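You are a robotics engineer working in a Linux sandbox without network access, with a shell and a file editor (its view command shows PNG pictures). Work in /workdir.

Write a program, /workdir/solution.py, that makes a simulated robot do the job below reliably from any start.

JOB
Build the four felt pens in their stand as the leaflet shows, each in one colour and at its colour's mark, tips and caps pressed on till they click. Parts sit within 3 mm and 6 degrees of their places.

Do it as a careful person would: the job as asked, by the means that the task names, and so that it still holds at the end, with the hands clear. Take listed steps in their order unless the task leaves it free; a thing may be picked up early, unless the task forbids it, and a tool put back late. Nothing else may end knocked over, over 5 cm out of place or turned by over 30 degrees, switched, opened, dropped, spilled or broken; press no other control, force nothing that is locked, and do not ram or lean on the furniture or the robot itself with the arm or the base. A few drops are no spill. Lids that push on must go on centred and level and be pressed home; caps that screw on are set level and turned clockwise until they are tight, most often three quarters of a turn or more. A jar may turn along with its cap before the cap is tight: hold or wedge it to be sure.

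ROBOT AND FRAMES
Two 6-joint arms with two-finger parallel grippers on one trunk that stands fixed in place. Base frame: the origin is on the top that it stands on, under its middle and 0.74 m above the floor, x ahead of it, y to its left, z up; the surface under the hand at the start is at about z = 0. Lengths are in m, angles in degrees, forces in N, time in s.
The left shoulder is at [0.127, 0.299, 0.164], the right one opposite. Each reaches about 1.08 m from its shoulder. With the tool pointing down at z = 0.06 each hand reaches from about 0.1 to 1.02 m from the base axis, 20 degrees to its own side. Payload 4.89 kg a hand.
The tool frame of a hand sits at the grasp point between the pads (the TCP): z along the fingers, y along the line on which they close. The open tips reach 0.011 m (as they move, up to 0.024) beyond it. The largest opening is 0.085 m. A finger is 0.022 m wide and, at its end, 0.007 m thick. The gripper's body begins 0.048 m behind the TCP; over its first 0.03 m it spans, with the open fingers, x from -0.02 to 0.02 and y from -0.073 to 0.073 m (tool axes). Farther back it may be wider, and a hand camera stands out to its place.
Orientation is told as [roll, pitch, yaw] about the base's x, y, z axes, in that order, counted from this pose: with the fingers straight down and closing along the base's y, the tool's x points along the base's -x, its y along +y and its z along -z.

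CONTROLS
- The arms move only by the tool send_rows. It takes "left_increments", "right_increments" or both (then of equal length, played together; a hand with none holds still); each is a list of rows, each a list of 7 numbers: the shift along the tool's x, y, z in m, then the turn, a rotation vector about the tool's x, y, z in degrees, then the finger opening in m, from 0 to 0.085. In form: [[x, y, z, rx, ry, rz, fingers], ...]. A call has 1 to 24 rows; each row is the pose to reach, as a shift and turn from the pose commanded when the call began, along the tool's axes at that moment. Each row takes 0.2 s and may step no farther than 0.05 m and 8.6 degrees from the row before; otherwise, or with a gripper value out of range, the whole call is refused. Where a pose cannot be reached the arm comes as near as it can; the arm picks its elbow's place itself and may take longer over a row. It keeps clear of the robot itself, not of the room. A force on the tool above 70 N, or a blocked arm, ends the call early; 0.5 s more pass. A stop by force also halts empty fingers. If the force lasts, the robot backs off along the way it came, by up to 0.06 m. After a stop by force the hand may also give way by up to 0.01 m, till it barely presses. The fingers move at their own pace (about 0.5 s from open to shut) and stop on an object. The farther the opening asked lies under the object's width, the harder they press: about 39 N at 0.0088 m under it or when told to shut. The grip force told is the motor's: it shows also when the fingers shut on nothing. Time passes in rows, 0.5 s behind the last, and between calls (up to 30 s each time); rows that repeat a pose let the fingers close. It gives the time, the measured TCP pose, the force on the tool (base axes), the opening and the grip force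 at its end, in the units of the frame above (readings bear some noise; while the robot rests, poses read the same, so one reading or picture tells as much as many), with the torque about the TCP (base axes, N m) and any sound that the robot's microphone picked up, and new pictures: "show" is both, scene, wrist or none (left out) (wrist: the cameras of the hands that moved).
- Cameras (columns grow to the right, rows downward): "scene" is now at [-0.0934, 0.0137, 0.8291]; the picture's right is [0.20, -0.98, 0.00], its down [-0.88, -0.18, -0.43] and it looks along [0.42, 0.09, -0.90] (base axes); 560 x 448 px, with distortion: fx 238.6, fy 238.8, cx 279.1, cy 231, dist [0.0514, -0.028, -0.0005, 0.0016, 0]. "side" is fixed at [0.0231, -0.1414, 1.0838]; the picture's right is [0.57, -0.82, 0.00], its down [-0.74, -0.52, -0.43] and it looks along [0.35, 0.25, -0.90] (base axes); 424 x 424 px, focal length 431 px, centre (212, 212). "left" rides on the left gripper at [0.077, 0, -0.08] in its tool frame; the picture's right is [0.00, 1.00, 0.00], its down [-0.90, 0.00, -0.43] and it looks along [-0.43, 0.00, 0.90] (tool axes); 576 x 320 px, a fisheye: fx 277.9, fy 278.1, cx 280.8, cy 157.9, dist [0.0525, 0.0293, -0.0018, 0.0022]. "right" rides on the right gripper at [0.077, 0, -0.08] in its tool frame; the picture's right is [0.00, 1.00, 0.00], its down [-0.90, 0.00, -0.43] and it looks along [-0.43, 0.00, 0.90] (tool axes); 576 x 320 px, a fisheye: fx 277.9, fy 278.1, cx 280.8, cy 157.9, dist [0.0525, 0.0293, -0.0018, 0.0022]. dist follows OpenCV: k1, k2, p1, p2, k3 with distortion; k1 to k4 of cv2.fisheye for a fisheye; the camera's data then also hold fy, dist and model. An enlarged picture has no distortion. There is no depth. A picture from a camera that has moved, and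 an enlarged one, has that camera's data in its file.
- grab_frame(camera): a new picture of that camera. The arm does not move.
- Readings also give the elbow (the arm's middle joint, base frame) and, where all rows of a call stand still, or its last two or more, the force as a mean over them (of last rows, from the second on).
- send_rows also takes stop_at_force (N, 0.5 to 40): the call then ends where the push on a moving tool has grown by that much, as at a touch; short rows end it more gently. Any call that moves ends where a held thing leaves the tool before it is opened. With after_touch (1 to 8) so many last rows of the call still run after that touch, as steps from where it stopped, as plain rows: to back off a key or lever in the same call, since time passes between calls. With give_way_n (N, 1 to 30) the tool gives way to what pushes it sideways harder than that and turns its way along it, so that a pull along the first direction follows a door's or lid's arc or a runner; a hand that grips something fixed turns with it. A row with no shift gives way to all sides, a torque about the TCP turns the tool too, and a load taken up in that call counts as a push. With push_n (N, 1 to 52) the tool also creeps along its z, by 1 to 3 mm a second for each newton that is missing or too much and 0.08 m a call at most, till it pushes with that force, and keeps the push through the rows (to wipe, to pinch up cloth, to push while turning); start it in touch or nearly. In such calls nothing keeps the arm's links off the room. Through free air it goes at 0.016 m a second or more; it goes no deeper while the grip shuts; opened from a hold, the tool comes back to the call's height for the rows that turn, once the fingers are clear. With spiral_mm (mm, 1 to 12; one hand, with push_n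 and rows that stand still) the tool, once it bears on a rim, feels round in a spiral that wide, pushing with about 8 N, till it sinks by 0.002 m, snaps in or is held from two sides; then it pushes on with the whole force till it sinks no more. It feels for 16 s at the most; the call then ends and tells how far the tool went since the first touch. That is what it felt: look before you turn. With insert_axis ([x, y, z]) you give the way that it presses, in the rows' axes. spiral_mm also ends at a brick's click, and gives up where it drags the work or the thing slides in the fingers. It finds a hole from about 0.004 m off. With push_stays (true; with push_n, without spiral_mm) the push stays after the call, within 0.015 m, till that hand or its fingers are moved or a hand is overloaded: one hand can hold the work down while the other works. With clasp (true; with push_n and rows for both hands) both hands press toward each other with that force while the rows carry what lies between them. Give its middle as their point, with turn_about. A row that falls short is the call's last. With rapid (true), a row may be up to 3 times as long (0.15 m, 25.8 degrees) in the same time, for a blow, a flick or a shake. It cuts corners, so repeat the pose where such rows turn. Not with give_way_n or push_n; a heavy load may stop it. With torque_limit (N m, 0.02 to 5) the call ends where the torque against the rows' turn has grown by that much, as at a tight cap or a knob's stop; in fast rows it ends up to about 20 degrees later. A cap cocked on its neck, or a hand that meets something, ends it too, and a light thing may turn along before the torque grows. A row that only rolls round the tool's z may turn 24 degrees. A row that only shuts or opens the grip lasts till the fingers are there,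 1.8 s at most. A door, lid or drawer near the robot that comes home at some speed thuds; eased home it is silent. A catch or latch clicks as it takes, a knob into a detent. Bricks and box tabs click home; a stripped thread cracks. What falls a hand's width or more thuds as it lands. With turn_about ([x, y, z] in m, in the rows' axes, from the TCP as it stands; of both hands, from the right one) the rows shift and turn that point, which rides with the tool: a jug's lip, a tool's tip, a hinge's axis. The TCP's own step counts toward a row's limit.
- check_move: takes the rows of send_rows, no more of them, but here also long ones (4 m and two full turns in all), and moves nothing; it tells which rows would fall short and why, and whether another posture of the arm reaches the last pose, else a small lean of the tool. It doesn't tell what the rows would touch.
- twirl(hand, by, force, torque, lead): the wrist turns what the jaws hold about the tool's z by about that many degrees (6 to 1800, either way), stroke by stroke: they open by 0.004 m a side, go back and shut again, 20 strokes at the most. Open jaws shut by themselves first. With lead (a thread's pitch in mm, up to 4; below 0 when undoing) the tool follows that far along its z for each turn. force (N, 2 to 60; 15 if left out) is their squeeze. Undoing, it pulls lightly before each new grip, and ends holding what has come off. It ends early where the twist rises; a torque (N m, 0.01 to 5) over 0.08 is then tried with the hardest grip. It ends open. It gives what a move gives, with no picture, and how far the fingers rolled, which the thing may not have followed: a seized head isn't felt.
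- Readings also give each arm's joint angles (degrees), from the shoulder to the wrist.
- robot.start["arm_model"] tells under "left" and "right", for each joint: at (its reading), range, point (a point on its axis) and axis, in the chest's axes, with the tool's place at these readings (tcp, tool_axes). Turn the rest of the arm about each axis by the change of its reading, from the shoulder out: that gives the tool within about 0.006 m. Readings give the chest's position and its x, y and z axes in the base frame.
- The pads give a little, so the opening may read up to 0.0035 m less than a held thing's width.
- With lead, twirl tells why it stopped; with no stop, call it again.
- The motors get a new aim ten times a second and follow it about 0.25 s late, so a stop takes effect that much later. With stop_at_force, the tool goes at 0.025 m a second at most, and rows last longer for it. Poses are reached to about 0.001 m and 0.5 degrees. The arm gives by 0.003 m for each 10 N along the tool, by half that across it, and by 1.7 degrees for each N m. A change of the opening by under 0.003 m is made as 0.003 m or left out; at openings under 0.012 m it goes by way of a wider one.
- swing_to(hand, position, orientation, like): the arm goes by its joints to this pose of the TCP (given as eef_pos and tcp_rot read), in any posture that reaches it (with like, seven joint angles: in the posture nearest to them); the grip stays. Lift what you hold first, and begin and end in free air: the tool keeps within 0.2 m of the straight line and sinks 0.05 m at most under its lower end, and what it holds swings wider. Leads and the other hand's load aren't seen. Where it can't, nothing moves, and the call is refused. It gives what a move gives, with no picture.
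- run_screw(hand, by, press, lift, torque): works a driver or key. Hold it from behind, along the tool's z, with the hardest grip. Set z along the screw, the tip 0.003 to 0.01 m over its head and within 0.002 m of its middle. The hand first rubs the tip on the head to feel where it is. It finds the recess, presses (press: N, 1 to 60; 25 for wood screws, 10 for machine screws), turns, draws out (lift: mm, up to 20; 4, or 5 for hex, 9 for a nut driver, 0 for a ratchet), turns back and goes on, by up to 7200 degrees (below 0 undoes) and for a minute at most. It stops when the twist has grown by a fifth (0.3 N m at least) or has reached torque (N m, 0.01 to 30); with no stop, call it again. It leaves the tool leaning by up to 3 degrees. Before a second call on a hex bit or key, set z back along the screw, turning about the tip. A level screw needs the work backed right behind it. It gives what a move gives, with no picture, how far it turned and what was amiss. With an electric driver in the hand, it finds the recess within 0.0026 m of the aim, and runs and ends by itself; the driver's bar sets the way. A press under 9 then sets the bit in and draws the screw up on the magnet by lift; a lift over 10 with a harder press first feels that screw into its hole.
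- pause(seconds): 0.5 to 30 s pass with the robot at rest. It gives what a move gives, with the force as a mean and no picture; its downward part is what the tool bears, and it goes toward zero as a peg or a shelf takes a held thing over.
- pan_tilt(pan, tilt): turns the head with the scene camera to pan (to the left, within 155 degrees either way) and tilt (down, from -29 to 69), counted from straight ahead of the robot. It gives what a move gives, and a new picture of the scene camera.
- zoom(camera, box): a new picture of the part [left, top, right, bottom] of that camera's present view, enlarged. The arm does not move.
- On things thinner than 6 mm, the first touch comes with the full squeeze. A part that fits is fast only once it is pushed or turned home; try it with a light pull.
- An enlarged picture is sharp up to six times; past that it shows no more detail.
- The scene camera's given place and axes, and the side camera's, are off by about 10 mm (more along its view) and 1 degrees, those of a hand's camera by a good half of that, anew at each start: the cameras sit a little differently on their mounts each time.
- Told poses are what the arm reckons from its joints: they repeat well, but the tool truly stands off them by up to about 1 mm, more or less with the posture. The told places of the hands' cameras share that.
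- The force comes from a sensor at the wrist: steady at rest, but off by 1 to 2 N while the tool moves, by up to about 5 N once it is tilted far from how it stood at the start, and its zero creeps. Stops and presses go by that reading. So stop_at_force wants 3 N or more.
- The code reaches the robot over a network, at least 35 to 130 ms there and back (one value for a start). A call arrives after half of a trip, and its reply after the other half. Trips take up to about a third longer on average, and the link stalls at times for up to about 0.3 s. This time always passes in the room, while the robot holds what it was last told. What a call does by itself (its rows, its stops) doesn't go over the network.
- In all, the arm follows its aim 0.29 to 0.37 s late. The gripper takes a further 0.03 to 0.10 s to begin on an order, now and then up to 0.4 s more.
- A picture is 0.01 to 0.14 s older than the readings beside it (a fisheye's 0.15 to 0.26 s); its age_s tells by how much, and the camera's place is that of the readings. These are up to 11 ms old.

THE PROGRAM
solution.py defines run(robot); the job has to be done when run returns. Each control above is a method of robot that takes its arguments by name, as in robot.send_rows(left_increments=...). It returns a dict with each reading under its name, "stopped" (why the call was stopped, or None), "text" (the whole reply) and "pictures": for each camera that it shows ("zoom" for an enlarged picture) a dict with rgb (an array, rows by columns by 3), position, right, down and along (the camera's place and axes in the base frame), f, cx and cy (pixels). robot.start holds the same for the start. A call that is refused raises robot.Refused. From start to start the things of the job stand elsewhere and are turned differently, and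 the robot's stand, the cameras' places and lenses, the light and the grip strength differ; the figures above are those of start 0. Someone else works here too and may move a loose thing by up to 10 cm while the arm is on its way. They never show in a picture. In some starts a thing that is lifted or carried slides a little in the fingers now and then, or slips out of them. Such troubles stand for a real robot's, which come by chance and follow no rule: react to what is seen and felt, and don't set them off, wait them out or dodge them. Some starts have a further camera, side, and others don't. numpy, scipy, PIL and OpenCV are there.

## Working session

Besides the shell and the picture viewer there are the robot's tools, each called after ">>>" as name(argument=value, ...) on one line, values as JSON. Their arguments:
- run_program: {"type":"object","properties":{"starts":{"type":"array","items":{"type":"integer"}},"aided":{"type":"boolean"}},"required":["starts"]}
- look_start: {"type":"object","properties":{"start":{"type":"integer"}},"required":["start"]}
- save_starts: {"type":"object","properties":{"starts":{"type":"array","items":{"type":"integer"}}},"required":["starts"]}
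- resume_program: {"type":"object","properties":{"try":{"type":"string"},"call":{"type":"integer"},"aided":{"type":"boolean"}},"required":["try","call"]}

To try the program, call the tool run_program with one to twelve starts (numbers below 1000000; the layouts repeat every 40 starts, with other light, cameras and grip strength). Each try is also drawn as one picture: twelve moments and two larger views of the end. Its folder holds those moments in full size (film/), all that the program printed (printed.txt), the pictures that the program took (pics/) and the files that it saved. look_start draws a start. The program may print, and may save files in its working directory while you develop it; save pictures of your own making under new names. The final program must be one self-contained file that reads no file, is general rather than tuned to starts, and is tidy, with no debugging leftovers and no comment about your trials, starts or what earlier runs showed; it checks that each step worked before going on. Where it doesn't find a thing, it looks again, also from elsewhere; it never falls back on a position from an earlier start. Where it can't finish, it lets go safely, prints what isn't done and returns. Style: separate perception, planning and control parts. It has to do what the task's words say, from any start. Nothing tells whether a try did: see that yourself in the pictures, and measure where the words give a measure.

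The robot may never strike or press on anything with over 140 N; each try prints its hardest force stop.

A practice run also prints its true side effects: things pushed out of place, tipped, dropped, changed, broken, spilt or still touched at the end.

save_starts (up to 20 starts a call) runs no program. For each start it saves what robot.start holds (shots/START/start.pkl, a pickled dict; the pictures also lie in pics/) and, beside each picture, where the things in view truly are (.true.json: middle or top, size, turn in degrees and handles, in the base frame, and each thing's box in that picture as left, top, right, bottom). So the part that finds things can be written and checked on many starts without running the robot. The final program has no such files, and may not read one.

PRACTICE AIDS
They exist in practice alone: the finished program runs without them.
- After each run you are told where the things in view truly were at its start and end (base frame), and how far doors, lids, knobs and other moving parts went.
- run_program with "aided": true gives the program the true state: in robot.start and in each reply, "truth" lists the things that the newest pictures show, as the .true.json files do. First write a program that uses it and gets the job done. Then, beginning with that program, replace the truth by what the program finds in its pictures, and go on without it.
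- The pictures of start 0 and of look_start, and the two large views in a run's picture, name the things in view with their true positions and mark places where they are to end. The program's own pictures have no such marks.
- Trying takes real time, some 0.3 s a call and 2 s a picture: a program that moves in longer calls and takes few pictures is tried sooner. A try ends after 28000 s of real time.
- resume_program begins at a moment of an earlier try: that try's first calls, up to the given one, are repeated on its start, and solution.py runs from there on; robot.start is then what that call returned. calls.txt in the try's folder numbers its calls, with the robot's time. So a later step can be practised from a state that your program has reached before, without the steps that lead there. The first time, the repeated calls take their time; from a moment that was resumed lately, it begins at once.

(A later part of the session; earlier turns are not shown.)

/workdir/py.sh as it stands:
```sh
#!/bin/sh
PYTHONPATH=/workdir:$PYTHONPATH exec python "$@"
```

```bash
cd /workdir && cat src/50_control.py
```

```text
# ======================================================================================
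# Control
# ======================================================================================

ROWS_PER_CALL = 20
FEELING_HEIGHT = 0.1  # fingers that go down below this height do so slowly, minding the force
TOUCH_FORCE, BUMP_FORCE, PRESS_FORCE = 4, 9, 52
ARM_GIVE = 0.3 * MM  # for each newton
LIGHT_PUSH = 2, 7  # the forces between which it is felt how much a thing gives


class Setback(Exception):
    """A step did not go as planned, so the job has to look again and try anew."""


class Arm:
    """One arm: its readings, the pose it was last told, and the part in its fingers."""

    def __init__(self, robot, side):
        start = robot.start
        self.robot, self.side, self.reading = robot, side, start
        self.base = np.add(start["arm_model"][side]["point"][0], start["chest position"])
        picture = start["pictures"].get(side) or robot.grab_frame(camera=side)["pictures"][side]
        self.camera = HandCamera(picture)
        self.mount = inverse(self.frame) @ camera_frame(picture)
        self.aim, self.opening = self.frame, WIDE_OPEN
        self.load = None  # in the tool's frame
        self.clicks = 0

    @property
    def frame(self):
        turns = Rotation.from_euler("xyz", self.reading[self.side + "_tcp_rot"], degrees=True)
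        return pose(turns.as_matrix() @ FINGERS_DOWN, self.reading[self.side + "_eef_pos"])

    @property
    def force(self):
        return np.array(self.reading[self.side + "_force"])

    @property
    def width(self):
        return self.reading[self.side + "_grip_width"]

    def call(self, control, **arguments):
        try:
            reply = getattr(self.robot, control)(**arguments)
        except self.robot.Refused as refusal:
            raise Setback(f"a call was refused ({refusal})") from refusal
        self.reading = {**self.reading, **reply}
        self.clicks += any(sound in reply["text"] for sound in ("snap", "click"))
        return reply

    def rows(self, frames):
        """The argument that tells these tool frames, counted from the pose told last."""
        rows, last = [], np.zeros(3)
        for frame in frames:
            change = inverse(self.aim) @ frame
            spin = turn_vector(change[:3, :3])
            last = min(spin, spin - 2 * np.pi * unit(spin), key=lambda each: norm(each - last))
            rows.append([float(value) for value in (*change[:3, 3], *last / DEG, self.opening)])
        return {self.side + "_increments": rows}

    def can_follow(self, frames):
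        picks = np.unique(np.linspace(0, len(frames) - 1, 24).round().astype(int))
        try:
            reply = self.robot.check_move(**self.rows([frames[k] for k in picks]))
        except self.robot.Refused:
            return False
        return "fall short" not in reply["text"]

    def follow(self, frames, **options):
        """Moves through tool frames; tells whether it came to the end."""
        for first in range(0, len(frames), ROWS_PER_CALL):
            batch = frames[first:first + ROWS_PER_CALL]
            reply = self.call("send_rows", **self.rows(batch), **options)
            leant = "leant" in reply["text"]
            if leant:
                print(f"The {self.side} arm leant on something.")
            if leant or reply["stopped"] or "out of reach" in reply["text"]:
                self.settle()
                return False
            self.aim = batch[-1]
        return True

    def settle(self):
        """Lets the arm come to rest and counts further moves from where it then is."""
        self.call("pause", seconds=0.5)
        self.aim = self.frame

    def feel(self, goal, force=TOUCH_FORCE, pace=2.5 * MM):
        """Goes slowly in a straight line; tells whether it came there without a touch."""
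        return self.follow(straight(self.aim, goal, pace), stop_at_force=force)

    def sound_out(self, frame, force):
        """Goes down on what is expected at a frame; returns how much higher it is met."""
        if self.feel(shifted(frame, 3 * MM * UP), force, 6 * MM):
            self.feel(shifted(frame, -5 * MM * UP), force, 1.5 * MM)
        return self.frame[2, 3] - frame[2, 3]

    def rise(self, height):
        """Goes straight up, at first slowly."""
        clear = shifted(self.aim, min(height, 0.02) * UP)
        rows = straight(self.aim, clear, 8 * MM) + straight(clear, shifted(self.aim, height * UP))
        if not self.follow(rows):
            raise Setback("the hand was stopped on its way up")

    def set_fingers(self, opening):
        self.opening = opening
        self.follow([self.aim] * 2)

    def grip(self, width):
        """Shuts the fingers on a thing of about this width, meeting it gently."""
        for opening in (*np.arange(width - 2 * MM, self.opening - 3 * MM, 3.5 * MM)[2::-1], 0):
            self.set_fingers(opening)

    def travel(self, space, frames, opening, height):
        """Goes to a height over the first frame that it can get to; returns its number, or None."""
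        openings = self.width, self.width if opening is None else opening
        for number, frame in enumerate(frames):
            goal = shifted(frame, height * UP)
            for raised, rows in space.routes(self.aim, goal, openings, self.load):
                if self.can_follow(straight(self.aim, raised) + rows + straight(rows[-1], frame)):
                    self.arrive(raised, rows, goal, opening)
                    return number
        return None

    def go_over(self, raised, rows, goal, opening=None):
        """Goes up, across and down without cutting the corners; tells whether it came to the end.

        The fingers take their new opening only once the hand is up.
        """
        if raised[2, 3] > self.aim[2, 3] + MM and not self.follow(straight(self.aim, raised)):
            return False
        self.opening = self.opening if opening is None else opening
        return self.follow(rows + 2 * rows[-1:] + straight(rows[-1], goal))

    def arrive(self, raised, rows, goal, opening):
        """Follows a route and goes down to its goal, near the table slowly."""
        slow = min(FEELING_HEIGHT - lowest_fingertip(goal), rows[-1][2, 3] - goal[2, 3])
        above = shifted(goal, slow * UP) if slow > MM else goal
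        if not (self.go_over(raised, rows, above, opening)
                and (above is goal or self.feel(goal, BUMP_FORCE, 7 * MM))):
            raise Setback("the hand was stopped on its way")

    def look(self, points):
        """An enlarged picture of these points."""
        self.settle()
        box = self.camera.box_around(local(self.aim @ self.mount @ self.camera.correction, points))
        picture = self.call("zoom", camera=self.side, box=box)["pictures"]["zoom"]
        return View(picture, self.camera, finger_boxes(self.aim, self.width + MM))

    def press(self, floor, unloaded, least_give=0.0):
        """Pushes down step by step till a click is heard, and takes the push off again.

        It gives up at the greatest force or when the TCP has come down to `floor`. `unloaded`
        is the upward force that is read while the hand touches nothing. It tells False, without
        pushing harder, if what it met gave less than `least_give` to a light push.
        """
        start, clicks = self.frame, self.clicks
        pushes, heights = [0.0], [start[2, 3]]

        def step(height):
            drift = np.clip((self.frame - start)[:3, 3] * [1, 1, 0], -MM, MM)
            self.follow([shifted(self.aim, height * UP - 0.5 * drift)] * 2)
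            return self.force[2] - unloaded

        for _ in range(30):
            push = step(-1.5 * MM)
            pushes.append(max(push, pushes[-1] + 1e-3))
            heights.append(self.frame[2, 3])
            give = np.ptp(np.interp(LIGHT_PUSH, pushes, heights))
            blocked = push > LIGHT_PUSH[1] and give < least_give
            if blocked or self.clicks > clicks or push > PRESS_FORCE or heights[-1] < floor:
                break
        for _ in range(12):
            if push > 0.7:
                push = step(np.clip(push * ARM_GIVE, 0.5 * MM, 4 * MM))
        return not blocked
```

```bash
cd /workdir && ls runs | sed -n 's/.*_start//p' | awk '{c[$1%40]++} END{for(i=0;i<40;i++) printf "%d:%d ", i, c[i]; print ""}'; cat exp/ends.py
```

```text
0:17 1:7 2:10 3:3 4:8 5:6 6:5 7:7 8:4 9:5 10:7 11:5 12:10 13:3 14:5 15:5 16:5 17:6 18:4 19:4 20:5 21:4 22:4 23:6 24:4 25:4 26:4 27:4 28:3 29:3 30:0 31:0 32:0 33:0 34:0 35:0 36:0 37:0 38:0 39:0 
"start (red) / end (cyan) overlay of the scene camera: ends.py RUNNO..."
from dev import *
ims=[]
for run in sorted(glob.glob('runs/0??_start*')):
    if run[5:8] not in sys.argv[1:]: continue
    F=sorted(glob.glob(run+'/film/*.png'));a,b=[cv2.imread(f,0)[:,70:570] for f in (F[0],F[-1])]
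    p=pic(run+'/pics/000_scene.png');loc=local(camera_frame(p),[.36,.08,.05]);u=(.893*(p["cx"]+p["f"]*loc[0]/loc[2]),.893*(p["cy"]+p["f"]*loc[1]/loc[2]))
    im=cv2.getRectSubPix(np.dstack([b,b,a]),(380,230),u);cv2.putText(im,run[5:],(4,16),0,.55,(0,255,255),2);ims.append(im)
sheet(ims,cols=4 if len(ims)>10 else 3,w=380)
```

>>> run_program(starts=[283,288,293,298,302,303,308,309])

```text
start 283: the program ran to its end; ended at 1633 s after 991 calls; force stops 0; side effects: none; picture: runs/036_start283/film.png
truly, at the start (base frame, m): pen stand middle [0.301, 0.094, 0.015], turned -15.0 degrees; felt pen barrel middle [0.345, 0.298, 0.048], turned -80.0 degrees; ink core middle [0.272, 0.342, 0.039], turned -80.0 degrees; felt pen barrel middle [0.326, 0.408, 0.048], turned -80.0 degrees; ink core middle [0.292, 0.232, 0.039], turned -80.0 degrees; felt pen barrel middle [0.355, 0.243, 0.048], turned -80.0 degrees; ink core middle [0.263, 0.397, 0.039], turned -80.0 degrees; felt pen barrel middle [0.336, 0.353, 0.048], turned -80.0 degrees; ink core middle [0.282, 0.287, 0.039], turned -80.0 degrees; felt pen tip middle [0.217, -0.313, 0.007], turned -77.0 degrees; felt pen cap middle [0.348, -0.177, 0.041], turned 0.0 degrees; felt pen tip middle [0.23, -0.227, 0.007], turned 63.0 degrees; felt pen cap middle [0.376, -0.118, 0.025], turned -136.0 degrees; felt pen tip middle [0.236, -0.164, 0.007], turned 58.0 degrees; felt pen cap middle [0.392, -0.267, 0.009], turned 176.0 degrees; felt pen tip middle [0.218, -0.115, 0.007], turned 18.0 degrees
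truly, at the end (base frame, m): pen stand middle [0.301, 0.094, 0.015], turned -15.0 degrees; felt pen barrel middle [0.228, 0.121, 0.048], turned -21.0 degrees; ink core middle [0.228, 0.121, 0.047], turned -176.0 degrees; felt pen barrel middle [0.278, 0.108, 0.048], turned -21.0 degrees; ink core middle [0.278, 0.109, 0.047], turned -18.0 degrees; felt pen barrel middle [0.329, 0.095, 0.048], turned -22.0 degrees; ink core middle [0.329, 0.096, 0.047], turned 105.0 degrees; felt pen barrel middle [0.379, 0.082, 0.048], turned -22.0 degrees; ink core middle [0.379, 0.082, 0.047], turned -13.0 degrees; felt pen tip middle [0.228, 0.121, 0.103], turned -116.0 degrees; felt pen cap middle [0.229, 0.121, 0.105], turned -15.0 degrees; felt pen tip middle [0.278, 0.108, 0.103], turned -58.0 degrees; felt pen cap middle [0.279, 0.108, 0.105], turned -16.0 degrees; felt pen tip middle [0.328, 0.095, 0.103], turned -150.0 degrees; felt pen cap middle [0.33, 0.095, 0.105], turned -14.0 degrees; felt pen tip middle [0.379, 0.082, 0.103], turned -91.0 degrees
Looking again, since the black tip is not where it was.
All four pens are built.

start 288: the program ran to its end; ended at 1489 s after 921 calls; force stops 0; side effects: none; picture: runs/036_start288/film.png
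truly, at the start (base frame, m): pen stand middle [0.285, 0.017, 0.015], turned 128.0 degrees; felt pen barrel middle [0.341, 0.253, 0.048], turned -95.0 degrees; ink core middle [0.282, 0.314, 0.039], turned -95.0 degrees; felt pen barrel middle [0.351, 0.364, 0.048], turned -95.0 degrees; ink core middle [0.272, 0.203, 0.039], turned -95.0 degrees; felt pen barrel middle [0.336, 0.197, 0.048], turned -95.0 degrees; ink core middle [0.287, 0.37, 0.039], turned -95.0 degrees; felt pen barrel middle [0.346, 0.309, 0.048], turned -95.0 degrees; ink core middle [0.277, 0.259, 0.039], turned -95.0 degrees; felt pen tip middle [0.283, -0.339, 0.027], turned -90.0 degrees; felt pen cap middle [0.367, -0.215, 0.025], turned -155.0 degrees; felt pen tip middle [0.233, -0.28, 0.007], turned -130.0 degrees; felt pen cap middle [0.321, -0.174, 0.025], turned -177.0 degrees; felt pen tip middle [0.283, -0.227, 0.027], turned -90.0 degrees; felt pen cap middle [0.313, -0.301, 0.025], turned -159.0 degrees; felt pen tip middle [0.196, -0.181, 0.007], turned -148.0 degrees
truly, at the end (base frame, m): pen stand middle [0.285, 0.017, 0.015], turned 128.0 degrees; felt pen barrel middle [0.327, -0.05, 0.048], turned -49.0 degrees; ink core middle [0.326, -0.05, 0.047], turned -59.0 degrees; felt pen barrel middle [0.295, -0.008, 0.048], turned -48.0 degrees; ink core middle [0.295, -0.008, 0.047], turned -62.0 degrees; felt pen barrel middle [0.263, 0.032, 0.048], turned -47.0 degrees; ink core middle [0.262, 0.032, 0.047], turned -121.0 degrees; felt pen barrel middle [0.231, 0.074, 0.048], turned -48.0 degrees; ink core middle [0.231, 0.074, 0.047], turned -65.0 degrees; felt pen tip middle [0.327, -0.05, 0.103], turned -45.0 degrees; felt pen cap middle [0.326, -0.049, 0.105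], turned 127.0 degrees; felt pen tip middle [0.295, -0.008, 0.103], turned -120.0 degrees; felt pen cap middle [0.294, -0.007, 0.105], turned 128.0 degrees; felt pen tip middle [0.263, 0.032, 0.103], turned 90.0 degrees; felt pen cap middle [0.262, 0.033, 0.105], turned 128.0 degrees; felt pen tip middle [0.231, 0.074, 0.103], turned 46.0 degrees
All four pens are built.

start 293: the program ran to its end; ended at 1510 s after 985 calls; force stops 0; side effects: none; picture: runs/036_start293/film.png
truly, at the start (base frame, m): pen stand middle [0.29, 0.059, 0.015], turned -101.0 degrees; felt pen barrel middle [0.34, 0.273, 0.048], turned -90.0 degrees; ink core middle [0.276, 0.329, 0.039], turned -90.0 degrees; felt pen barrel middle [0.34, 0.385, 0.048], turned -90.0 degrees; ink core middle [0.277, 0.217, 0.039], turned -90.0 degrees; felt pen barrel middle [0.341, 0.217, 0.048], turned -90.0 degrees; felt pen barrel middle [0.34, 0.329, 0.048], turned -90.0 degrees; ink core middle [0.276, 0.273, 0.039], turned -90.0 degrees; felt pen tip middle [0.221, -0.32, 0.007], turned 80.0 degrees; felt pen cap middle [0.406, -0.149, 0.01], turned -142.0 degrees; felt pen tip middle [0.23, -0.212, 0.007], turned -48.0 degrees; felt pen cap middle [0.366, -0.083, 0.011], turned -10.0 degrees; felt pen tip middle [0.218, -0.159, 0.007], turned 142.0 degrees; felt pen cap middle [0.316, -0.258, 0.025], turned 46.0 degrees; felt pen tip middle [0.281, -0.13, 0.027], turned -90.0 degrees; felt pen cap middle [0.397, -0.325, 0.008], turned -46.0 degrees
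truly, at the end (base frame, m): pen stand middle [0.29, 0.059, 0.015], turned -101.0 degrees; felt pen barrel middle [0.313, 0.135, 0.048], turned -75.0 degrees; felt pen barrel middle [0.303, 0.083, 0.048], turned -30.0 degrees; felt pen barrel middle [0.294, 0.032, 0.048], turned -71.0 degrees; felt pen barrel middle [0.284, -0.019, 0.048], turned -46.0 degrees; felt pen tip middle [0.313, 0.135, 0.103], turned -15.0 degrees; felt pen cap middle [0.313, 0.133, 0.105], turned -99.0 degrees; felt pen tip middle [0.303, 0.083, 0.103], turned -164.0 degrees; felt pen cap middle [0.303, 0.082, 0.105], turned -100.0 degrees; felt pen tip middle [0.294, 0.032, 0.103], turned -11.0 degrees; felt pen cap middle [0.293, 0.031, 0.105], turned -100.0 degrees; felt pen cap middle [0.284, -0.02, 0.105], turned -101.0 degrees; barrel block middle [0.308, 0.301, 0.011], turned -90.0 degrees; yellow t-shirt middle [0.232, 0.634, 0.035], its own corners (two of the hem, then the upper outer ends) [[0.207, 0.694, 0.001], [0.254, 0.643, 0.001], [0.22, 0.53, 0.002], [0.192, 0.61, 0.001]], the middle of its top edge [0.211, 0.618, 0.077], 17% lying open
All four pens are built.

start 298: the program ran to its end; ended at 1816 s after 1116 calls; force stops 0; side effects: none; picture: runs/036_start298/film.png
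truly, at the start (base frame, m): pen stand middle [0.272, -0.037, 0.015], turned -3.0 degrees; felt pen barrel middle [0.339, 0.24, 0.048], turned -96.0 degrees; ink core middle [0.282, 0.303, 0.039], turned -96.0 degrees; felt pen barrel middle [0.351, 0.352, 0.048], turned -96.0 degrees; ink core middle [0.269, 0.192, 0.039], turned -96.0 degrees; felt pen barrel middle [0.333, 0.185, 0.048], turned -96.0 degrees; ink core middle [0.288, 0.359, 0.039], turned -96.0 degrees; felt pen barrel middle [0.345, 0.296, 0.048], turned -96.0 degrees; ink core middle [0.275, 0.247, 0.039], turned -96.0 degrees; felt pen tip middle [0.283, -0.339, 0.027], turned -90.0 degrees; felt pen cap middle [0.39, -0.228, 0.008], turned 180.0 degrees; felt pen tip middle [0.222, -0.274, 0.007], turned 56.0 degrees; felt pen cap middle [0.425, -0.161, 0.008], turned -62.0 degrees; felt pen tip middle [0.283, -0.227, 0.027], turned -90.0 degrees; felt pen cap middle [0.38, -0.301, 0.025], turned -121.0 degrees; felt pen tip middle [0.283, -0.171, 0.027], turned -90.0 degrees
truly, at the end (base frame, m): pen stand middle [0.272, -0.037, 0.015], turned -3.0 degrees; felt pen barrel middle [0.195, -0.025, 0.048], turned -34.0 degrees; ink core middle [0.195, -0.025, 0.047], turned -92.0 degrees; felt pen barrel middle [0.247, -0.028, 0.048], turned -46.0 degrees; ink core middle [0.247, -0.028, 0.047], turned -66.0 degrees; felt pen barrel middle [0.299, -0.031, 0.048], turned -37.0 degrees; ink core middle [0.299, -0.031, 0.047], turned -169.0 degrees; felt pen barrel middle [0.351, -0.033, 0.048], turned -51.0 degrees; ink core middle [0.351, -0.033, 0.047], turned -40.0 degrees; felt pen tip middle [0.195, -0.025, 0.103], turned -75.0 degrees; felt pen cap middle [0.196, -0.025, 0.105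], turned -3.0 degrees; felt pen tip middle [0.247, -0.028, 0.103], turned -165.0 degrees; felt pen cap middle [0.248, -0.028, 0.105], turned -2.0 degrees; felt pen tip middle [0.299, -0.031, 0.103], turned -3.0 degrees; felt pen cap middle [0.3, -0.031, 0.105], turned -3.0 degrees; felt pen tip middle [0.351, -0.033, 0.103], turned 1.0 degrees
Looking again, since the hand was stopped on its way.
The black ink core slipped out of the fingers.
Looking again, since the red tip is missing.
All four pens are built.

start 302: the program ran to its end; ended at 1408 s after 909 calls; force stops 0; side effects: none; picture: runs/036_start302/film.png
truly, at the start (base frame, m): pen stand middle [0.335, 0.075, 0.015], turned 7.0 degrees; felt pen barrel middle [0.336, 0.251, 0.048], turned -109.0 degrees; ink core middle [0.293, 0.325, 0.039], turned -109.0 degrees; felt pen barrel middle [0.372, 0.357, 0.048], turned -109.0 degrees; ink core middle [0.257, 0.219, 0.039], turned -109.0 degrees; felt pen barrel middle [0.318, 0.198, 0.048], turned -109.0 degrees; ink core middle [0.312, 0.378, 0.039], turned -109.0 degrees; felt pen barrel middle [0.354, 0.304, 0.048], turned -109.0 degrees; ink core middle [0.275, 0.272, 0.039], turned -109.0 degrees; felt pen tip middle [0.232, -0.316, 0.007], turned -86.0 degrees; felt pen cap middle [0.405, -0.226, 0.008], turned 18.0 degrees; felt pen tip middle [0.283, -0.283, 0.027], turned -90.0 degrees; felt pen cap middle [0.344, -0.151, 0.025], turned -114.0 degrees; felt pen tip middle [0.283, -0.227, 0.027], turned -90.0 degrees; felt pen cap middle [0.348, -0.283, 0.041], turned 0.0 degrees; felt pen tip middle [0.237, -0.159, 0.007], turned -106.0 degrees
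truly, at the end (base frame, m): pen stand middle [0.335, 0.075, 0.015], turned 7.0 degrees; felt pen barrel middle [0.256, 0.074, 0.048], turned -35.0 degrees; ink core middle [0.257, 0.074, 0.047], turned -84.0 degrees; felt pen barrel middle [0.309, 0.08, 0.048], turned -49.0 degrees; ink core middle [0.309, 0.08, 0.047], turned -43.0 degrees; felt pen barrel middle [0.36, 0.085, 0.048], turned -35.0 degrees; ink core middle [0.36, 0.086, 0.047], turned -37.0 degrees; felt pen barrel middle [0.412, 0.092, 0.048], turned -50.0 degrees; ink core middle [0.412, 0.091, 0.047], turned -63.0 degrees; felt pen tip middle [0.256, 0.074, 0.103], turned 15.0 degrees; felt pen cap middle [0.258, 0.074, 0.105], turned 6.0 degrees; felt pen tip middle [0.309, 0.08, 0.103], turned -75.0 degrees; felt pen cap middle [0.31, 0.08, 0.105], turned 7.0 degrees; felt pen tip middle [0.36, 0.085, 0.104], turned -91.0 degrees; felt pen cap middle [0.361, 0.086, 0.105], turned 7.0 degrees; felt pen tip middle [0.412, 0.092, 0.104], turned -119.0 degrees
All four pens are built.

start 303: the program ran to its end; ended at 1668 s after 1065 calls; force stops 0; side effects: none; picture: runs/036_start303/film.png
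truly, at the start (base frame, m): pen stand middle [0.303, 0.108, 0.015], turned 7.0 degrees; felt pen barrel middle [0.334, 0.318, 0.048], turned -105.0 degrees; ink core middle [0.287, 0.389, 0.039], turned -105.0 degrees; felt pen barrel middle [0.363, 0.426, 0.048], turned -105.0 degrees; ink core middle [0.257, 0.281, 0.039], turned -105.0 degrees; felt pen barrel middle [0.319, 0.264, 0.048], turned -105.0 degrees; ink core middle [0.302, 0.443, 0.039], turned -105.0 degrees; felt pen barrel middle [0.349, 0.372, 0.048], turned -105.0 degrees; ink core middle [0.272, 0.335, 0.039], turned -105.0 degrees; felt pen tip middle [0.23, -0.239, 0.007], turned -127.0 degrees; felt pen cap middle [0.395, -0.171, 0.008], turned 177.0 degrees; felt pen tip middle [0.235, -0.192, 0.007], turned -49.0 degrees; felt pen cap middle [0.32, -0.022, 0.008], turned 105.0 degrees; felt pen tip middle [0.234, -0.151, 0.007], turned -56.0 degrees; felt pen cap middle [0.334, -0.17, 0.025], turned -60.0 degrees; felt pen tip middle [0.215, -0.101, 0.007], turned -13.0 degrees
truly, at the end (base frame, m): pen stand middle [0.303, 0.108, 0.015], turned 7.0 degrees; felt pen barrel middle [0.224, 0.107, 0.048], turned -31.0 degrees; ink core middle [0.225, 0.108, 0.047], turned 100.0 degrees; felt pen barrel middle [0.276, 0.113, 0.048], turned -45.0 degrees; ink core middle [0.276, 0.114, 0.047], turned -58.0 degrees; felt pen barrel middle [0.328, 0.12, 0.048], turned -36.0 degrees; ink core middle [0.327, 0.12, 0.047], turned -38.0 degrees; felt pen barrel middle [0.379, 0.126, 0.048], turned -45.0 degrees; ink core middle [0.379, 0.126, 0.047], turned 138.0 degrees; felt pen cap middle [0.226, 0.107, 0.105], turned 7.0 degrees; felt pen tip middle [0.276, 0.113, 0.103], turned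 -45.0 degrees; felt pen cap middle [0.277, 0.114, 0.105], turned 8.0 degrees; felt pen tip middle [0.328, 0.12, 0.103], turned -135.0 degrees; felt pen cap middle [0.329, 0.12, 0.105], turned 7.0 degrees; felt pen cap middle [0.381, 0.126, 0.105], turned 7.0 degrees; barrel block middle [0.31, 0.353, 0.011], turned -105.0 degrees
All four pens are built.

start 308: the program ran to its end; ended at 1641 s after 985 calls; force stops 0; side effects: none; picture: runs/036_start308/film.png
truly, at the start (base frame, m): pen stand middle [0.26, -0.042, 0.015], turned -179.0 degrees; felt pen barrel middle [0.324, 0.253, 0.048], turned -92.0 degrees; ink core middle [0.262, 0.311, 0.039], turned -92.0 degrees; felt pen barrel middle [0.328, 0.365, 0.048], turned -92.0 degrees; ink core middle [0.258, 0.199, 0.039], turned -92.0 degrees; felt pen barrel middle [0.322, 0.197, 0.048], turned -92.0 degrees; ink core middle [0.264, 0.367, 0.039], turned -92.0 degrees; felt pen barrel middle [0.326, 0.309, 0.048], turned -92.0 degrees; ink core middle [0.26, 0.255, 0.039], turned -92.0 degrees; felt pen tip middle [0.22, -0.361, 0.007], turned -60.0 degrees; felt pen cap middle [0.33, -0.223, 0.025], turned -14.0 degrees; felt pen tip middle [0.218, -0.257, 0.007], turned 40.0 degrees; felt pen cap middle [0.428, -0.142, 0.008], turned -60.0 degrees; felt pen tip middle [0.283, -0.227, 0.027], turned -90.0 degrees; felt pen cap middle [0.391, -0.309, 0.019], turned 100.0 degrees; felt pen tip middle [0.283, -0.171, 0.027], turned -90.0 degrees
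truly, at the end (base frame, m): pen stand middle [0.26, -0.042, 0.015], turned -179.0 degrees; felt pen barrel middle [0.338, -0.049, 0.048], turned -16.0 degrees; ink core middle [0.339, -0.049, 0.047], turned -89.0 degrees; felt pen barrel middle [0.287, -0.049, 0.048], turned -47.0 degrees; ink core middle [0.287, -0.049, 0.047], turned -39.0 degrees; felt pen barrel middle [0.235, -0.05, 0.048], turned -15.0 degrees; ink core middle [0.235, -0.05, 0.047], turned 123.0 degrees; felt pen barrel middle [0.182, -0.05, 0.048], turned -64.0 degrees; ink core middle [0.182, -0.05, 0.047], turned -66.0 degrees; felt pen tip middle [0.338, -0.049, 0.103], turned 151.0 degrees; felt pen cap middle [0.337, -0.049, 0.105], turned -177.0 degrees; felt pen tip middle [0.287, -0.049, 0.103], turned -165.0 degrees; felt pen cap middle [0.285, -0.049, 0.105], turned -180.0 degrees; felt pen cap middle [0.233, -0.05, 0.105], turned 180.0 degrees; felt pen tip middle [0.182, -0.05, 0.103], turned 0.0 degrees; felt pen cap middle [0.181, -0.05, 0.105], turned -180.0 degrees
Looking again, since the green tip is not where it was.
All four pens are built.

start 309: the program ran to its end; ended at 1669 s after 1013 calls; force stops 0; side effects: none; picture: runs/036_start309/film.png
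truly, at the start (base frame, m): pen stand middle [0.212, 0.157, 0.015], turned 174.0 degrees; felt pen barrel middle [0.243, 0.327, 0.048], turned -97.0 degrees; ink core middle [0.187, 0.391, 0.039], turned -97.0 degrees; felt pen barrel middle [0.257, 0.438, 0.048], turned -97.0 degrees; ink core middle [0.172, 0.28, 0.039], turned -97.0 degrees; felt pen barrel middle [0.236, 0.271, 0.048], turned -97.0 degrees; ink core middle [0.194, 0.446, 0.039], turned -97.0 degrees; felt pen barrel middle [0.25, 0.382, 0.048], turned -97.0 degrees; ink core middle [0.179, 0.335, 0.039], turned -97.0 degrees; felt pen tip middle [0.182, -0.225, 0.027], turned -91.0 degrees; felt pen cap middle [0.249, -0.114, 0.041], turned -1.0 degrees; felt pen tip middle [0.183, -0.169, 0.027], turned -91.0 degrees; felt pen cap middle [0.219, -0.068, 0.025], turned -111.0 degrees; felt pen tip middle [0.142, -0.12, 0.007], turned -143.0 degrees; felt pen cap middle [0.293, -0.183, 0.009], turned -173.0 degrees; felt pen tip middle [0.134, -0.078, 0.007], turned 122.0 degrees
truly, at the end (base frame, m): pen stand middle [0.212, 0.157, 0.015], turned 174.0 degrees; felt pen barrel middle [0.289, 0.14, 0.048], turned 157.0 degrees; ink core middle [0.289, 0.14, 0.047], turned 112.0 degrees; felt pen barrel middle [0.237, 0.146, 0.048], turned 70.0 degrees; ink core middle [0.238, 0.146, 0.047], turned 147.0 degrees; felt pen barrel middle [0.185, 0.152, 0.048], turned 100.0 degrees; ink core middle [0.186, 0.151, 0.047], turned 126.0 degrees; felt pen barrel middle [0.134, 0.157, 0.048], turned 145.0 degrees; ink core middle [0.134, 0.156, 0.047], turned 158.0 degrees; felt pen cap middle [0.288, 0.141, 0.105], turned 174.0 degrees; felt pen tip middle [0.237, 0.146, 0.103], turned -61.0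 degrees; felt pen cap middle [0.236, 0.146, 0.105], turned 173.0 degrees; felt pen tip middle [0.185, 0.152, 0.103], turned 33.0 degrees; felt pen cap middle [0.184, 0.152, 0.105], turned 173.0 degrees; felt pen tip middle [0.134, 0.157, 0.103], turned 124.0 degrees; felt pen cap middle [0.132, 0.157, 0.105], turned 176.0 degrees
All four pens are built.
```

```bash
cd /workdir && md5sum solution.py runs/cand_036.py && ./py.sh exp/ends.py 036 && cat runs/036_start298/printed.txt; ls runs/036_start298 | head; cat exp/h19.py
```

```text
60787fd54ff434dfbc34a4d509f027d7  solution.py
60787fd54ff434dfbc34a4d509f027d7  runs/cand_036.py
Looking again, since the hand was stopped on its way.
The black ink core slipped out of the fingers.
Looking again, since the red tip is missing.
All four pens are built.
calls.txt
film
film.png
pics
printed.txt
solution.py
"gaps in clean runs: finds the pictures right before each extra survey"
from dev import *
ims=[]
for run in sys.argv[1:]:
    Z=zooms(run);P=[json.load(open(f.replace('.png','.json')))['position'] for f in Z]
    hi=[p[2]>.36 for p in P]
    for z in range(24,len(Z)-4):
        if all(hi[z:z+4]) and not hi[z-1]:
            print(run,z)
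            if len(ims)<12 and not(run.endswith('204') and z>130):
              for k in (z-3,z-2,z-1):
                im=cv2.imread(Z[k]);cv2.putText(im,f'{run[-3:]} {k}',(5,30),0,1,(0,255,255),2);ims.append(im)
sheet(ims,cols=6,w=230)
```

View /workdir/pics/m.png

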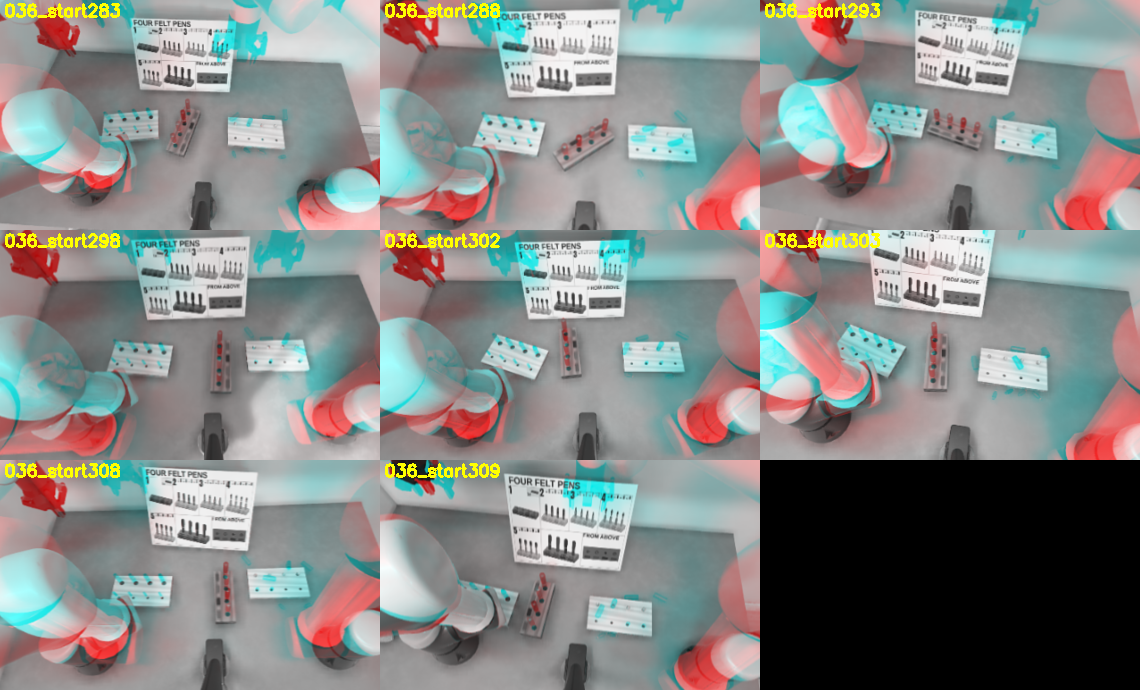

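View /workdir/runs/036_start298/film.png

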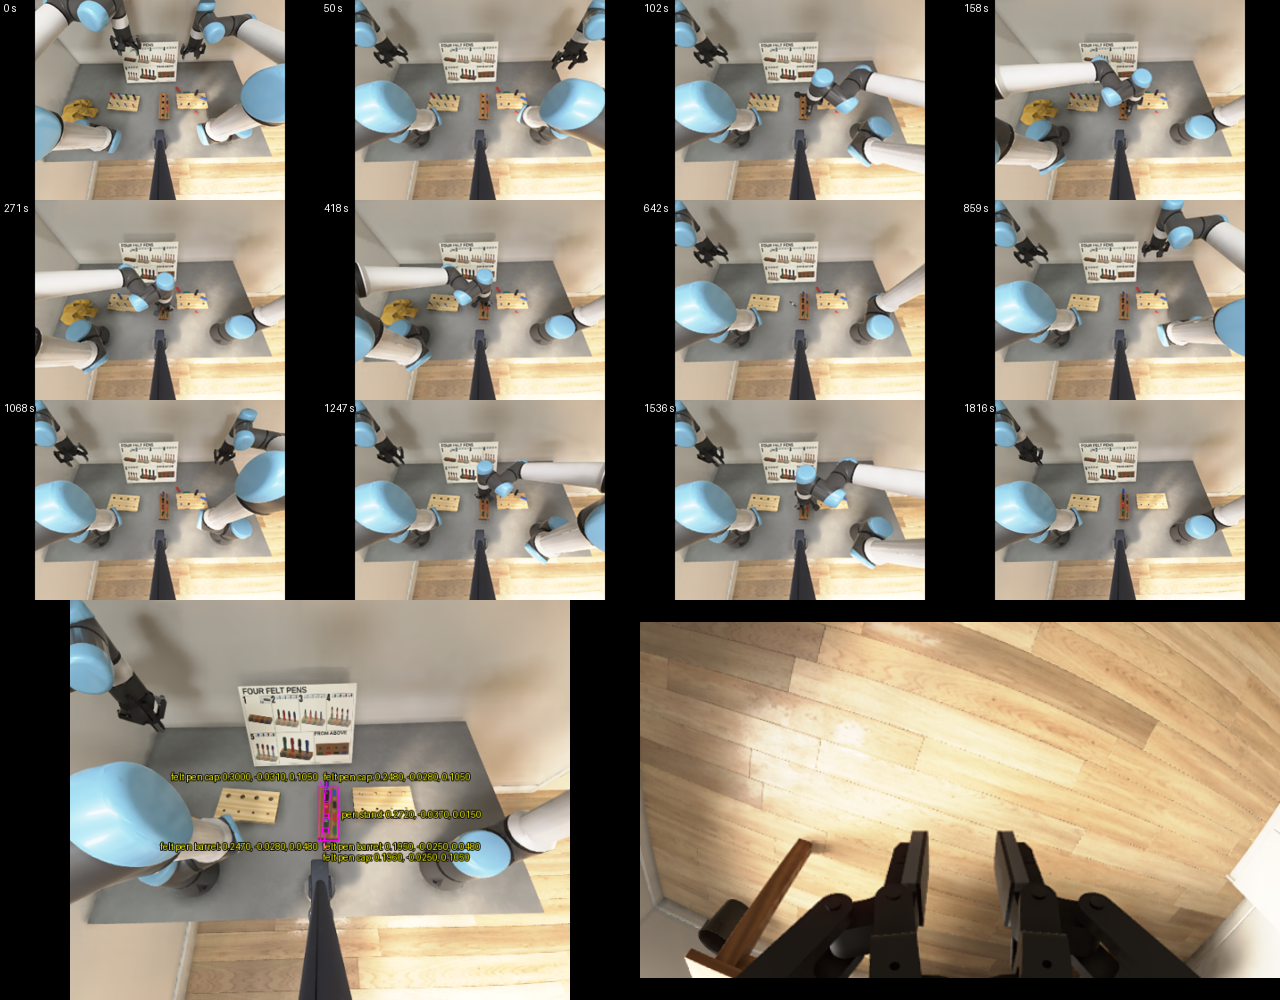

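```bash
cd /workdir && cat dev.py | head -120 && ./py.sh exp/h19.py runs/036_start283 runs/036_start298 runs/036_start308
```

```text
import glob,json,pickle,sys,time,types
import numpy as np,cv2
S=types.ModuleType('S');sys.modules['S']=S
for f in sorted(glob.glob('/workdir/src/*.py')): exec(compile(open(f).read(),f,'exec'),S.__dict__)
globals().update({k:v for k,v in S.__dict__.items() if not k.startswith('__')})
np.set_printoptions(precision=1,suppress=True,linewidth=170)
def pic(f):
    p=json.load(open(f.replace('.png','.json')));p['rgb']=cv2.imread(f)[:,:,::-1].copy();return p
def zooms(run): return sorted(glob.glob(f'/workdir/runs/{run}/pics/*zoom.png'),key=lambda f:int(f.split('/')[-1].split('_')[0]))
def truth(st):
    seen={}
    for f in glob.glob(f'/workdir/shots/{st%40}/pics/*.true.json'):
        for t in json.load(open(f))['things']: seen[(t['name'],tuple(t['centre']))]=t
    return list(seen.values())
def draw(view,things,out=None,scale=1,screens=()):
    im=cv2.resize(np.clip(view.raw[...,::-1],0,255).astype(np.uint8),None,fx=scale,fy=scale,interpolation=cv2.INTER_CUBIC)
    for t in things:
        if t is None: continue
        p,_=t.outline(local(t.frame,view.eye));p=apply(t.frame,p);p=p[view.sees(p,screens)]
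        for u in (view.project(p)+.5)*scale-.5: cv2.circle(im,(int(round(u[0])),int(round(u[1]))),0,(255,0,255),-1)
    if out: cv2.imwrite(out,im)
    return im
import re
class Run:
    "views of a logged run under its calibration"
    def __init__(s,name):
        s.name=name;s.start,s.rec=pickle.load(open(f'/workdir/runs/{name}/rec.pkl','rb'));s.files=zooms(name)
        s.cams={k:HandCamera(s.start['pictures'][k]) for k in('left','right')};s.z=[];last={}
        for n,kw,r in s.rec:
            if isinstance(r,str): continue
            if n=='zoom': s.z.append((kw['camera'],r['pictures']['zoom'],last))
            elif 't' in r: last=r
        L=[l for l in open(f'/workdir/runs/{name}/log.txt') if ' calib ' in l and 'None' not in l]
        for l in L:
            side=s.z[int(l.split()[2][1:])][0]
            _,t,r=[np.array(x.split(),float) for x in re.findall(r'\[(.*?)\]',l)];s.cams[side].correction=pose(turn(r*DEG),t*MM)
        s.o=int(' walls ' in open(f'/workdir/runs/{name}/log.txt').read())
        for k,c in s.cams.items(): c.set_balance([s.view(i) for i in range(s.o,8+s.o) if s.z[i][0]==k])
    def tool(s,i):
        side,p,r=s.z[i];return pose(Rotation.from_euler('xyz',r[side+'_tcp_rot'],degrees=True).as_matrix()@FINGERS_DOWN,r[side+'_eef_pos'])
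    def view(s,i):
        side,p,r=s.z[i];return View({**p,'rgb':cv2.imread(s.files[i])[:,:,::-1].copy()},s.cams[side],finger_boxes(s.tool(i),r[side+'_grip_width']+MM))
def sheet(ims,out='/workdir/pics/m.png',cols=3,w=512):
    ims=[cv2.resize(i,(w,int(w*i.shape[0]/i.shape[1])),interpolation=cv2.INTER_AREA) for i in ims];h=max(i.shape[0] for i in ims)
    ims=[np.pad(i,((0,h-i.shape[0]),(0,0),(0,0))) for i in ims];ims+=[ims[0]*0]*(-len(ims)%cols)
    cv2.imwrite(out,np.vstack([np.hstack(ims[k:k+cols]) for k in range(0,len(ims),cols)]))
class Clean:
    "views of a clean run; calibration is redone from its pictures"
    def __init__(s,name):
        s.files=zooms(name);f=f'/tmp/clean_{name}.pkl'
        s.cams={k:HandCamera(pic(f'/workdir/runs/{name}/pics/000_{k}.png')) for k in('left','right')}
        try:
            for k,(b,c) in pickle.load(open(f,'rb')).items(): s.cams[k].balance,s.cams[k].correction=b,c
        except FileNotFoundError:
            for k,a,b in (('left',1,16),('right',5,9)):
                s.cams[k].set_balance([s.view(i,k) for i in range(a,a+4)]);assert calibrate(s.cams[k],[s.view(i,k) for i in range(b,b+7)])
            pickle.dump({k:(c.balance,c.correction) for k,c in s.cams.items()},open(f,'wb'))
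    def view(s,i,side): return View(pic(s.files[i]),s.cams[side])
    def blocks(s):
        V=[s.view(i,'left' if i<5 else 'right') for i in range(1,9)];st=find_stand(V);return [st,*find_holders(V,st)]Traceback (most recent call last):
  File "/workdir/exp/h19.py", line 13, in <module>
    sheet(ims,cols=6,w=230)
    ~~~~~^^^^^^^^^^^^^^^^^^
  File "/workdir/dev.py", line 44, in sheet
    ims=[cv2.resize(i,(w,int(w*i.shape[0]/i.shape[1])),interpolation=cv2.INTER_AREA) for i in ims];h=max(i.shape[0] for i in ims)
                                                                                                     ~~~^^^^^^^^^^^^^^^^^^^^^^^^^
ValueError: max() iterable argument is empty
```

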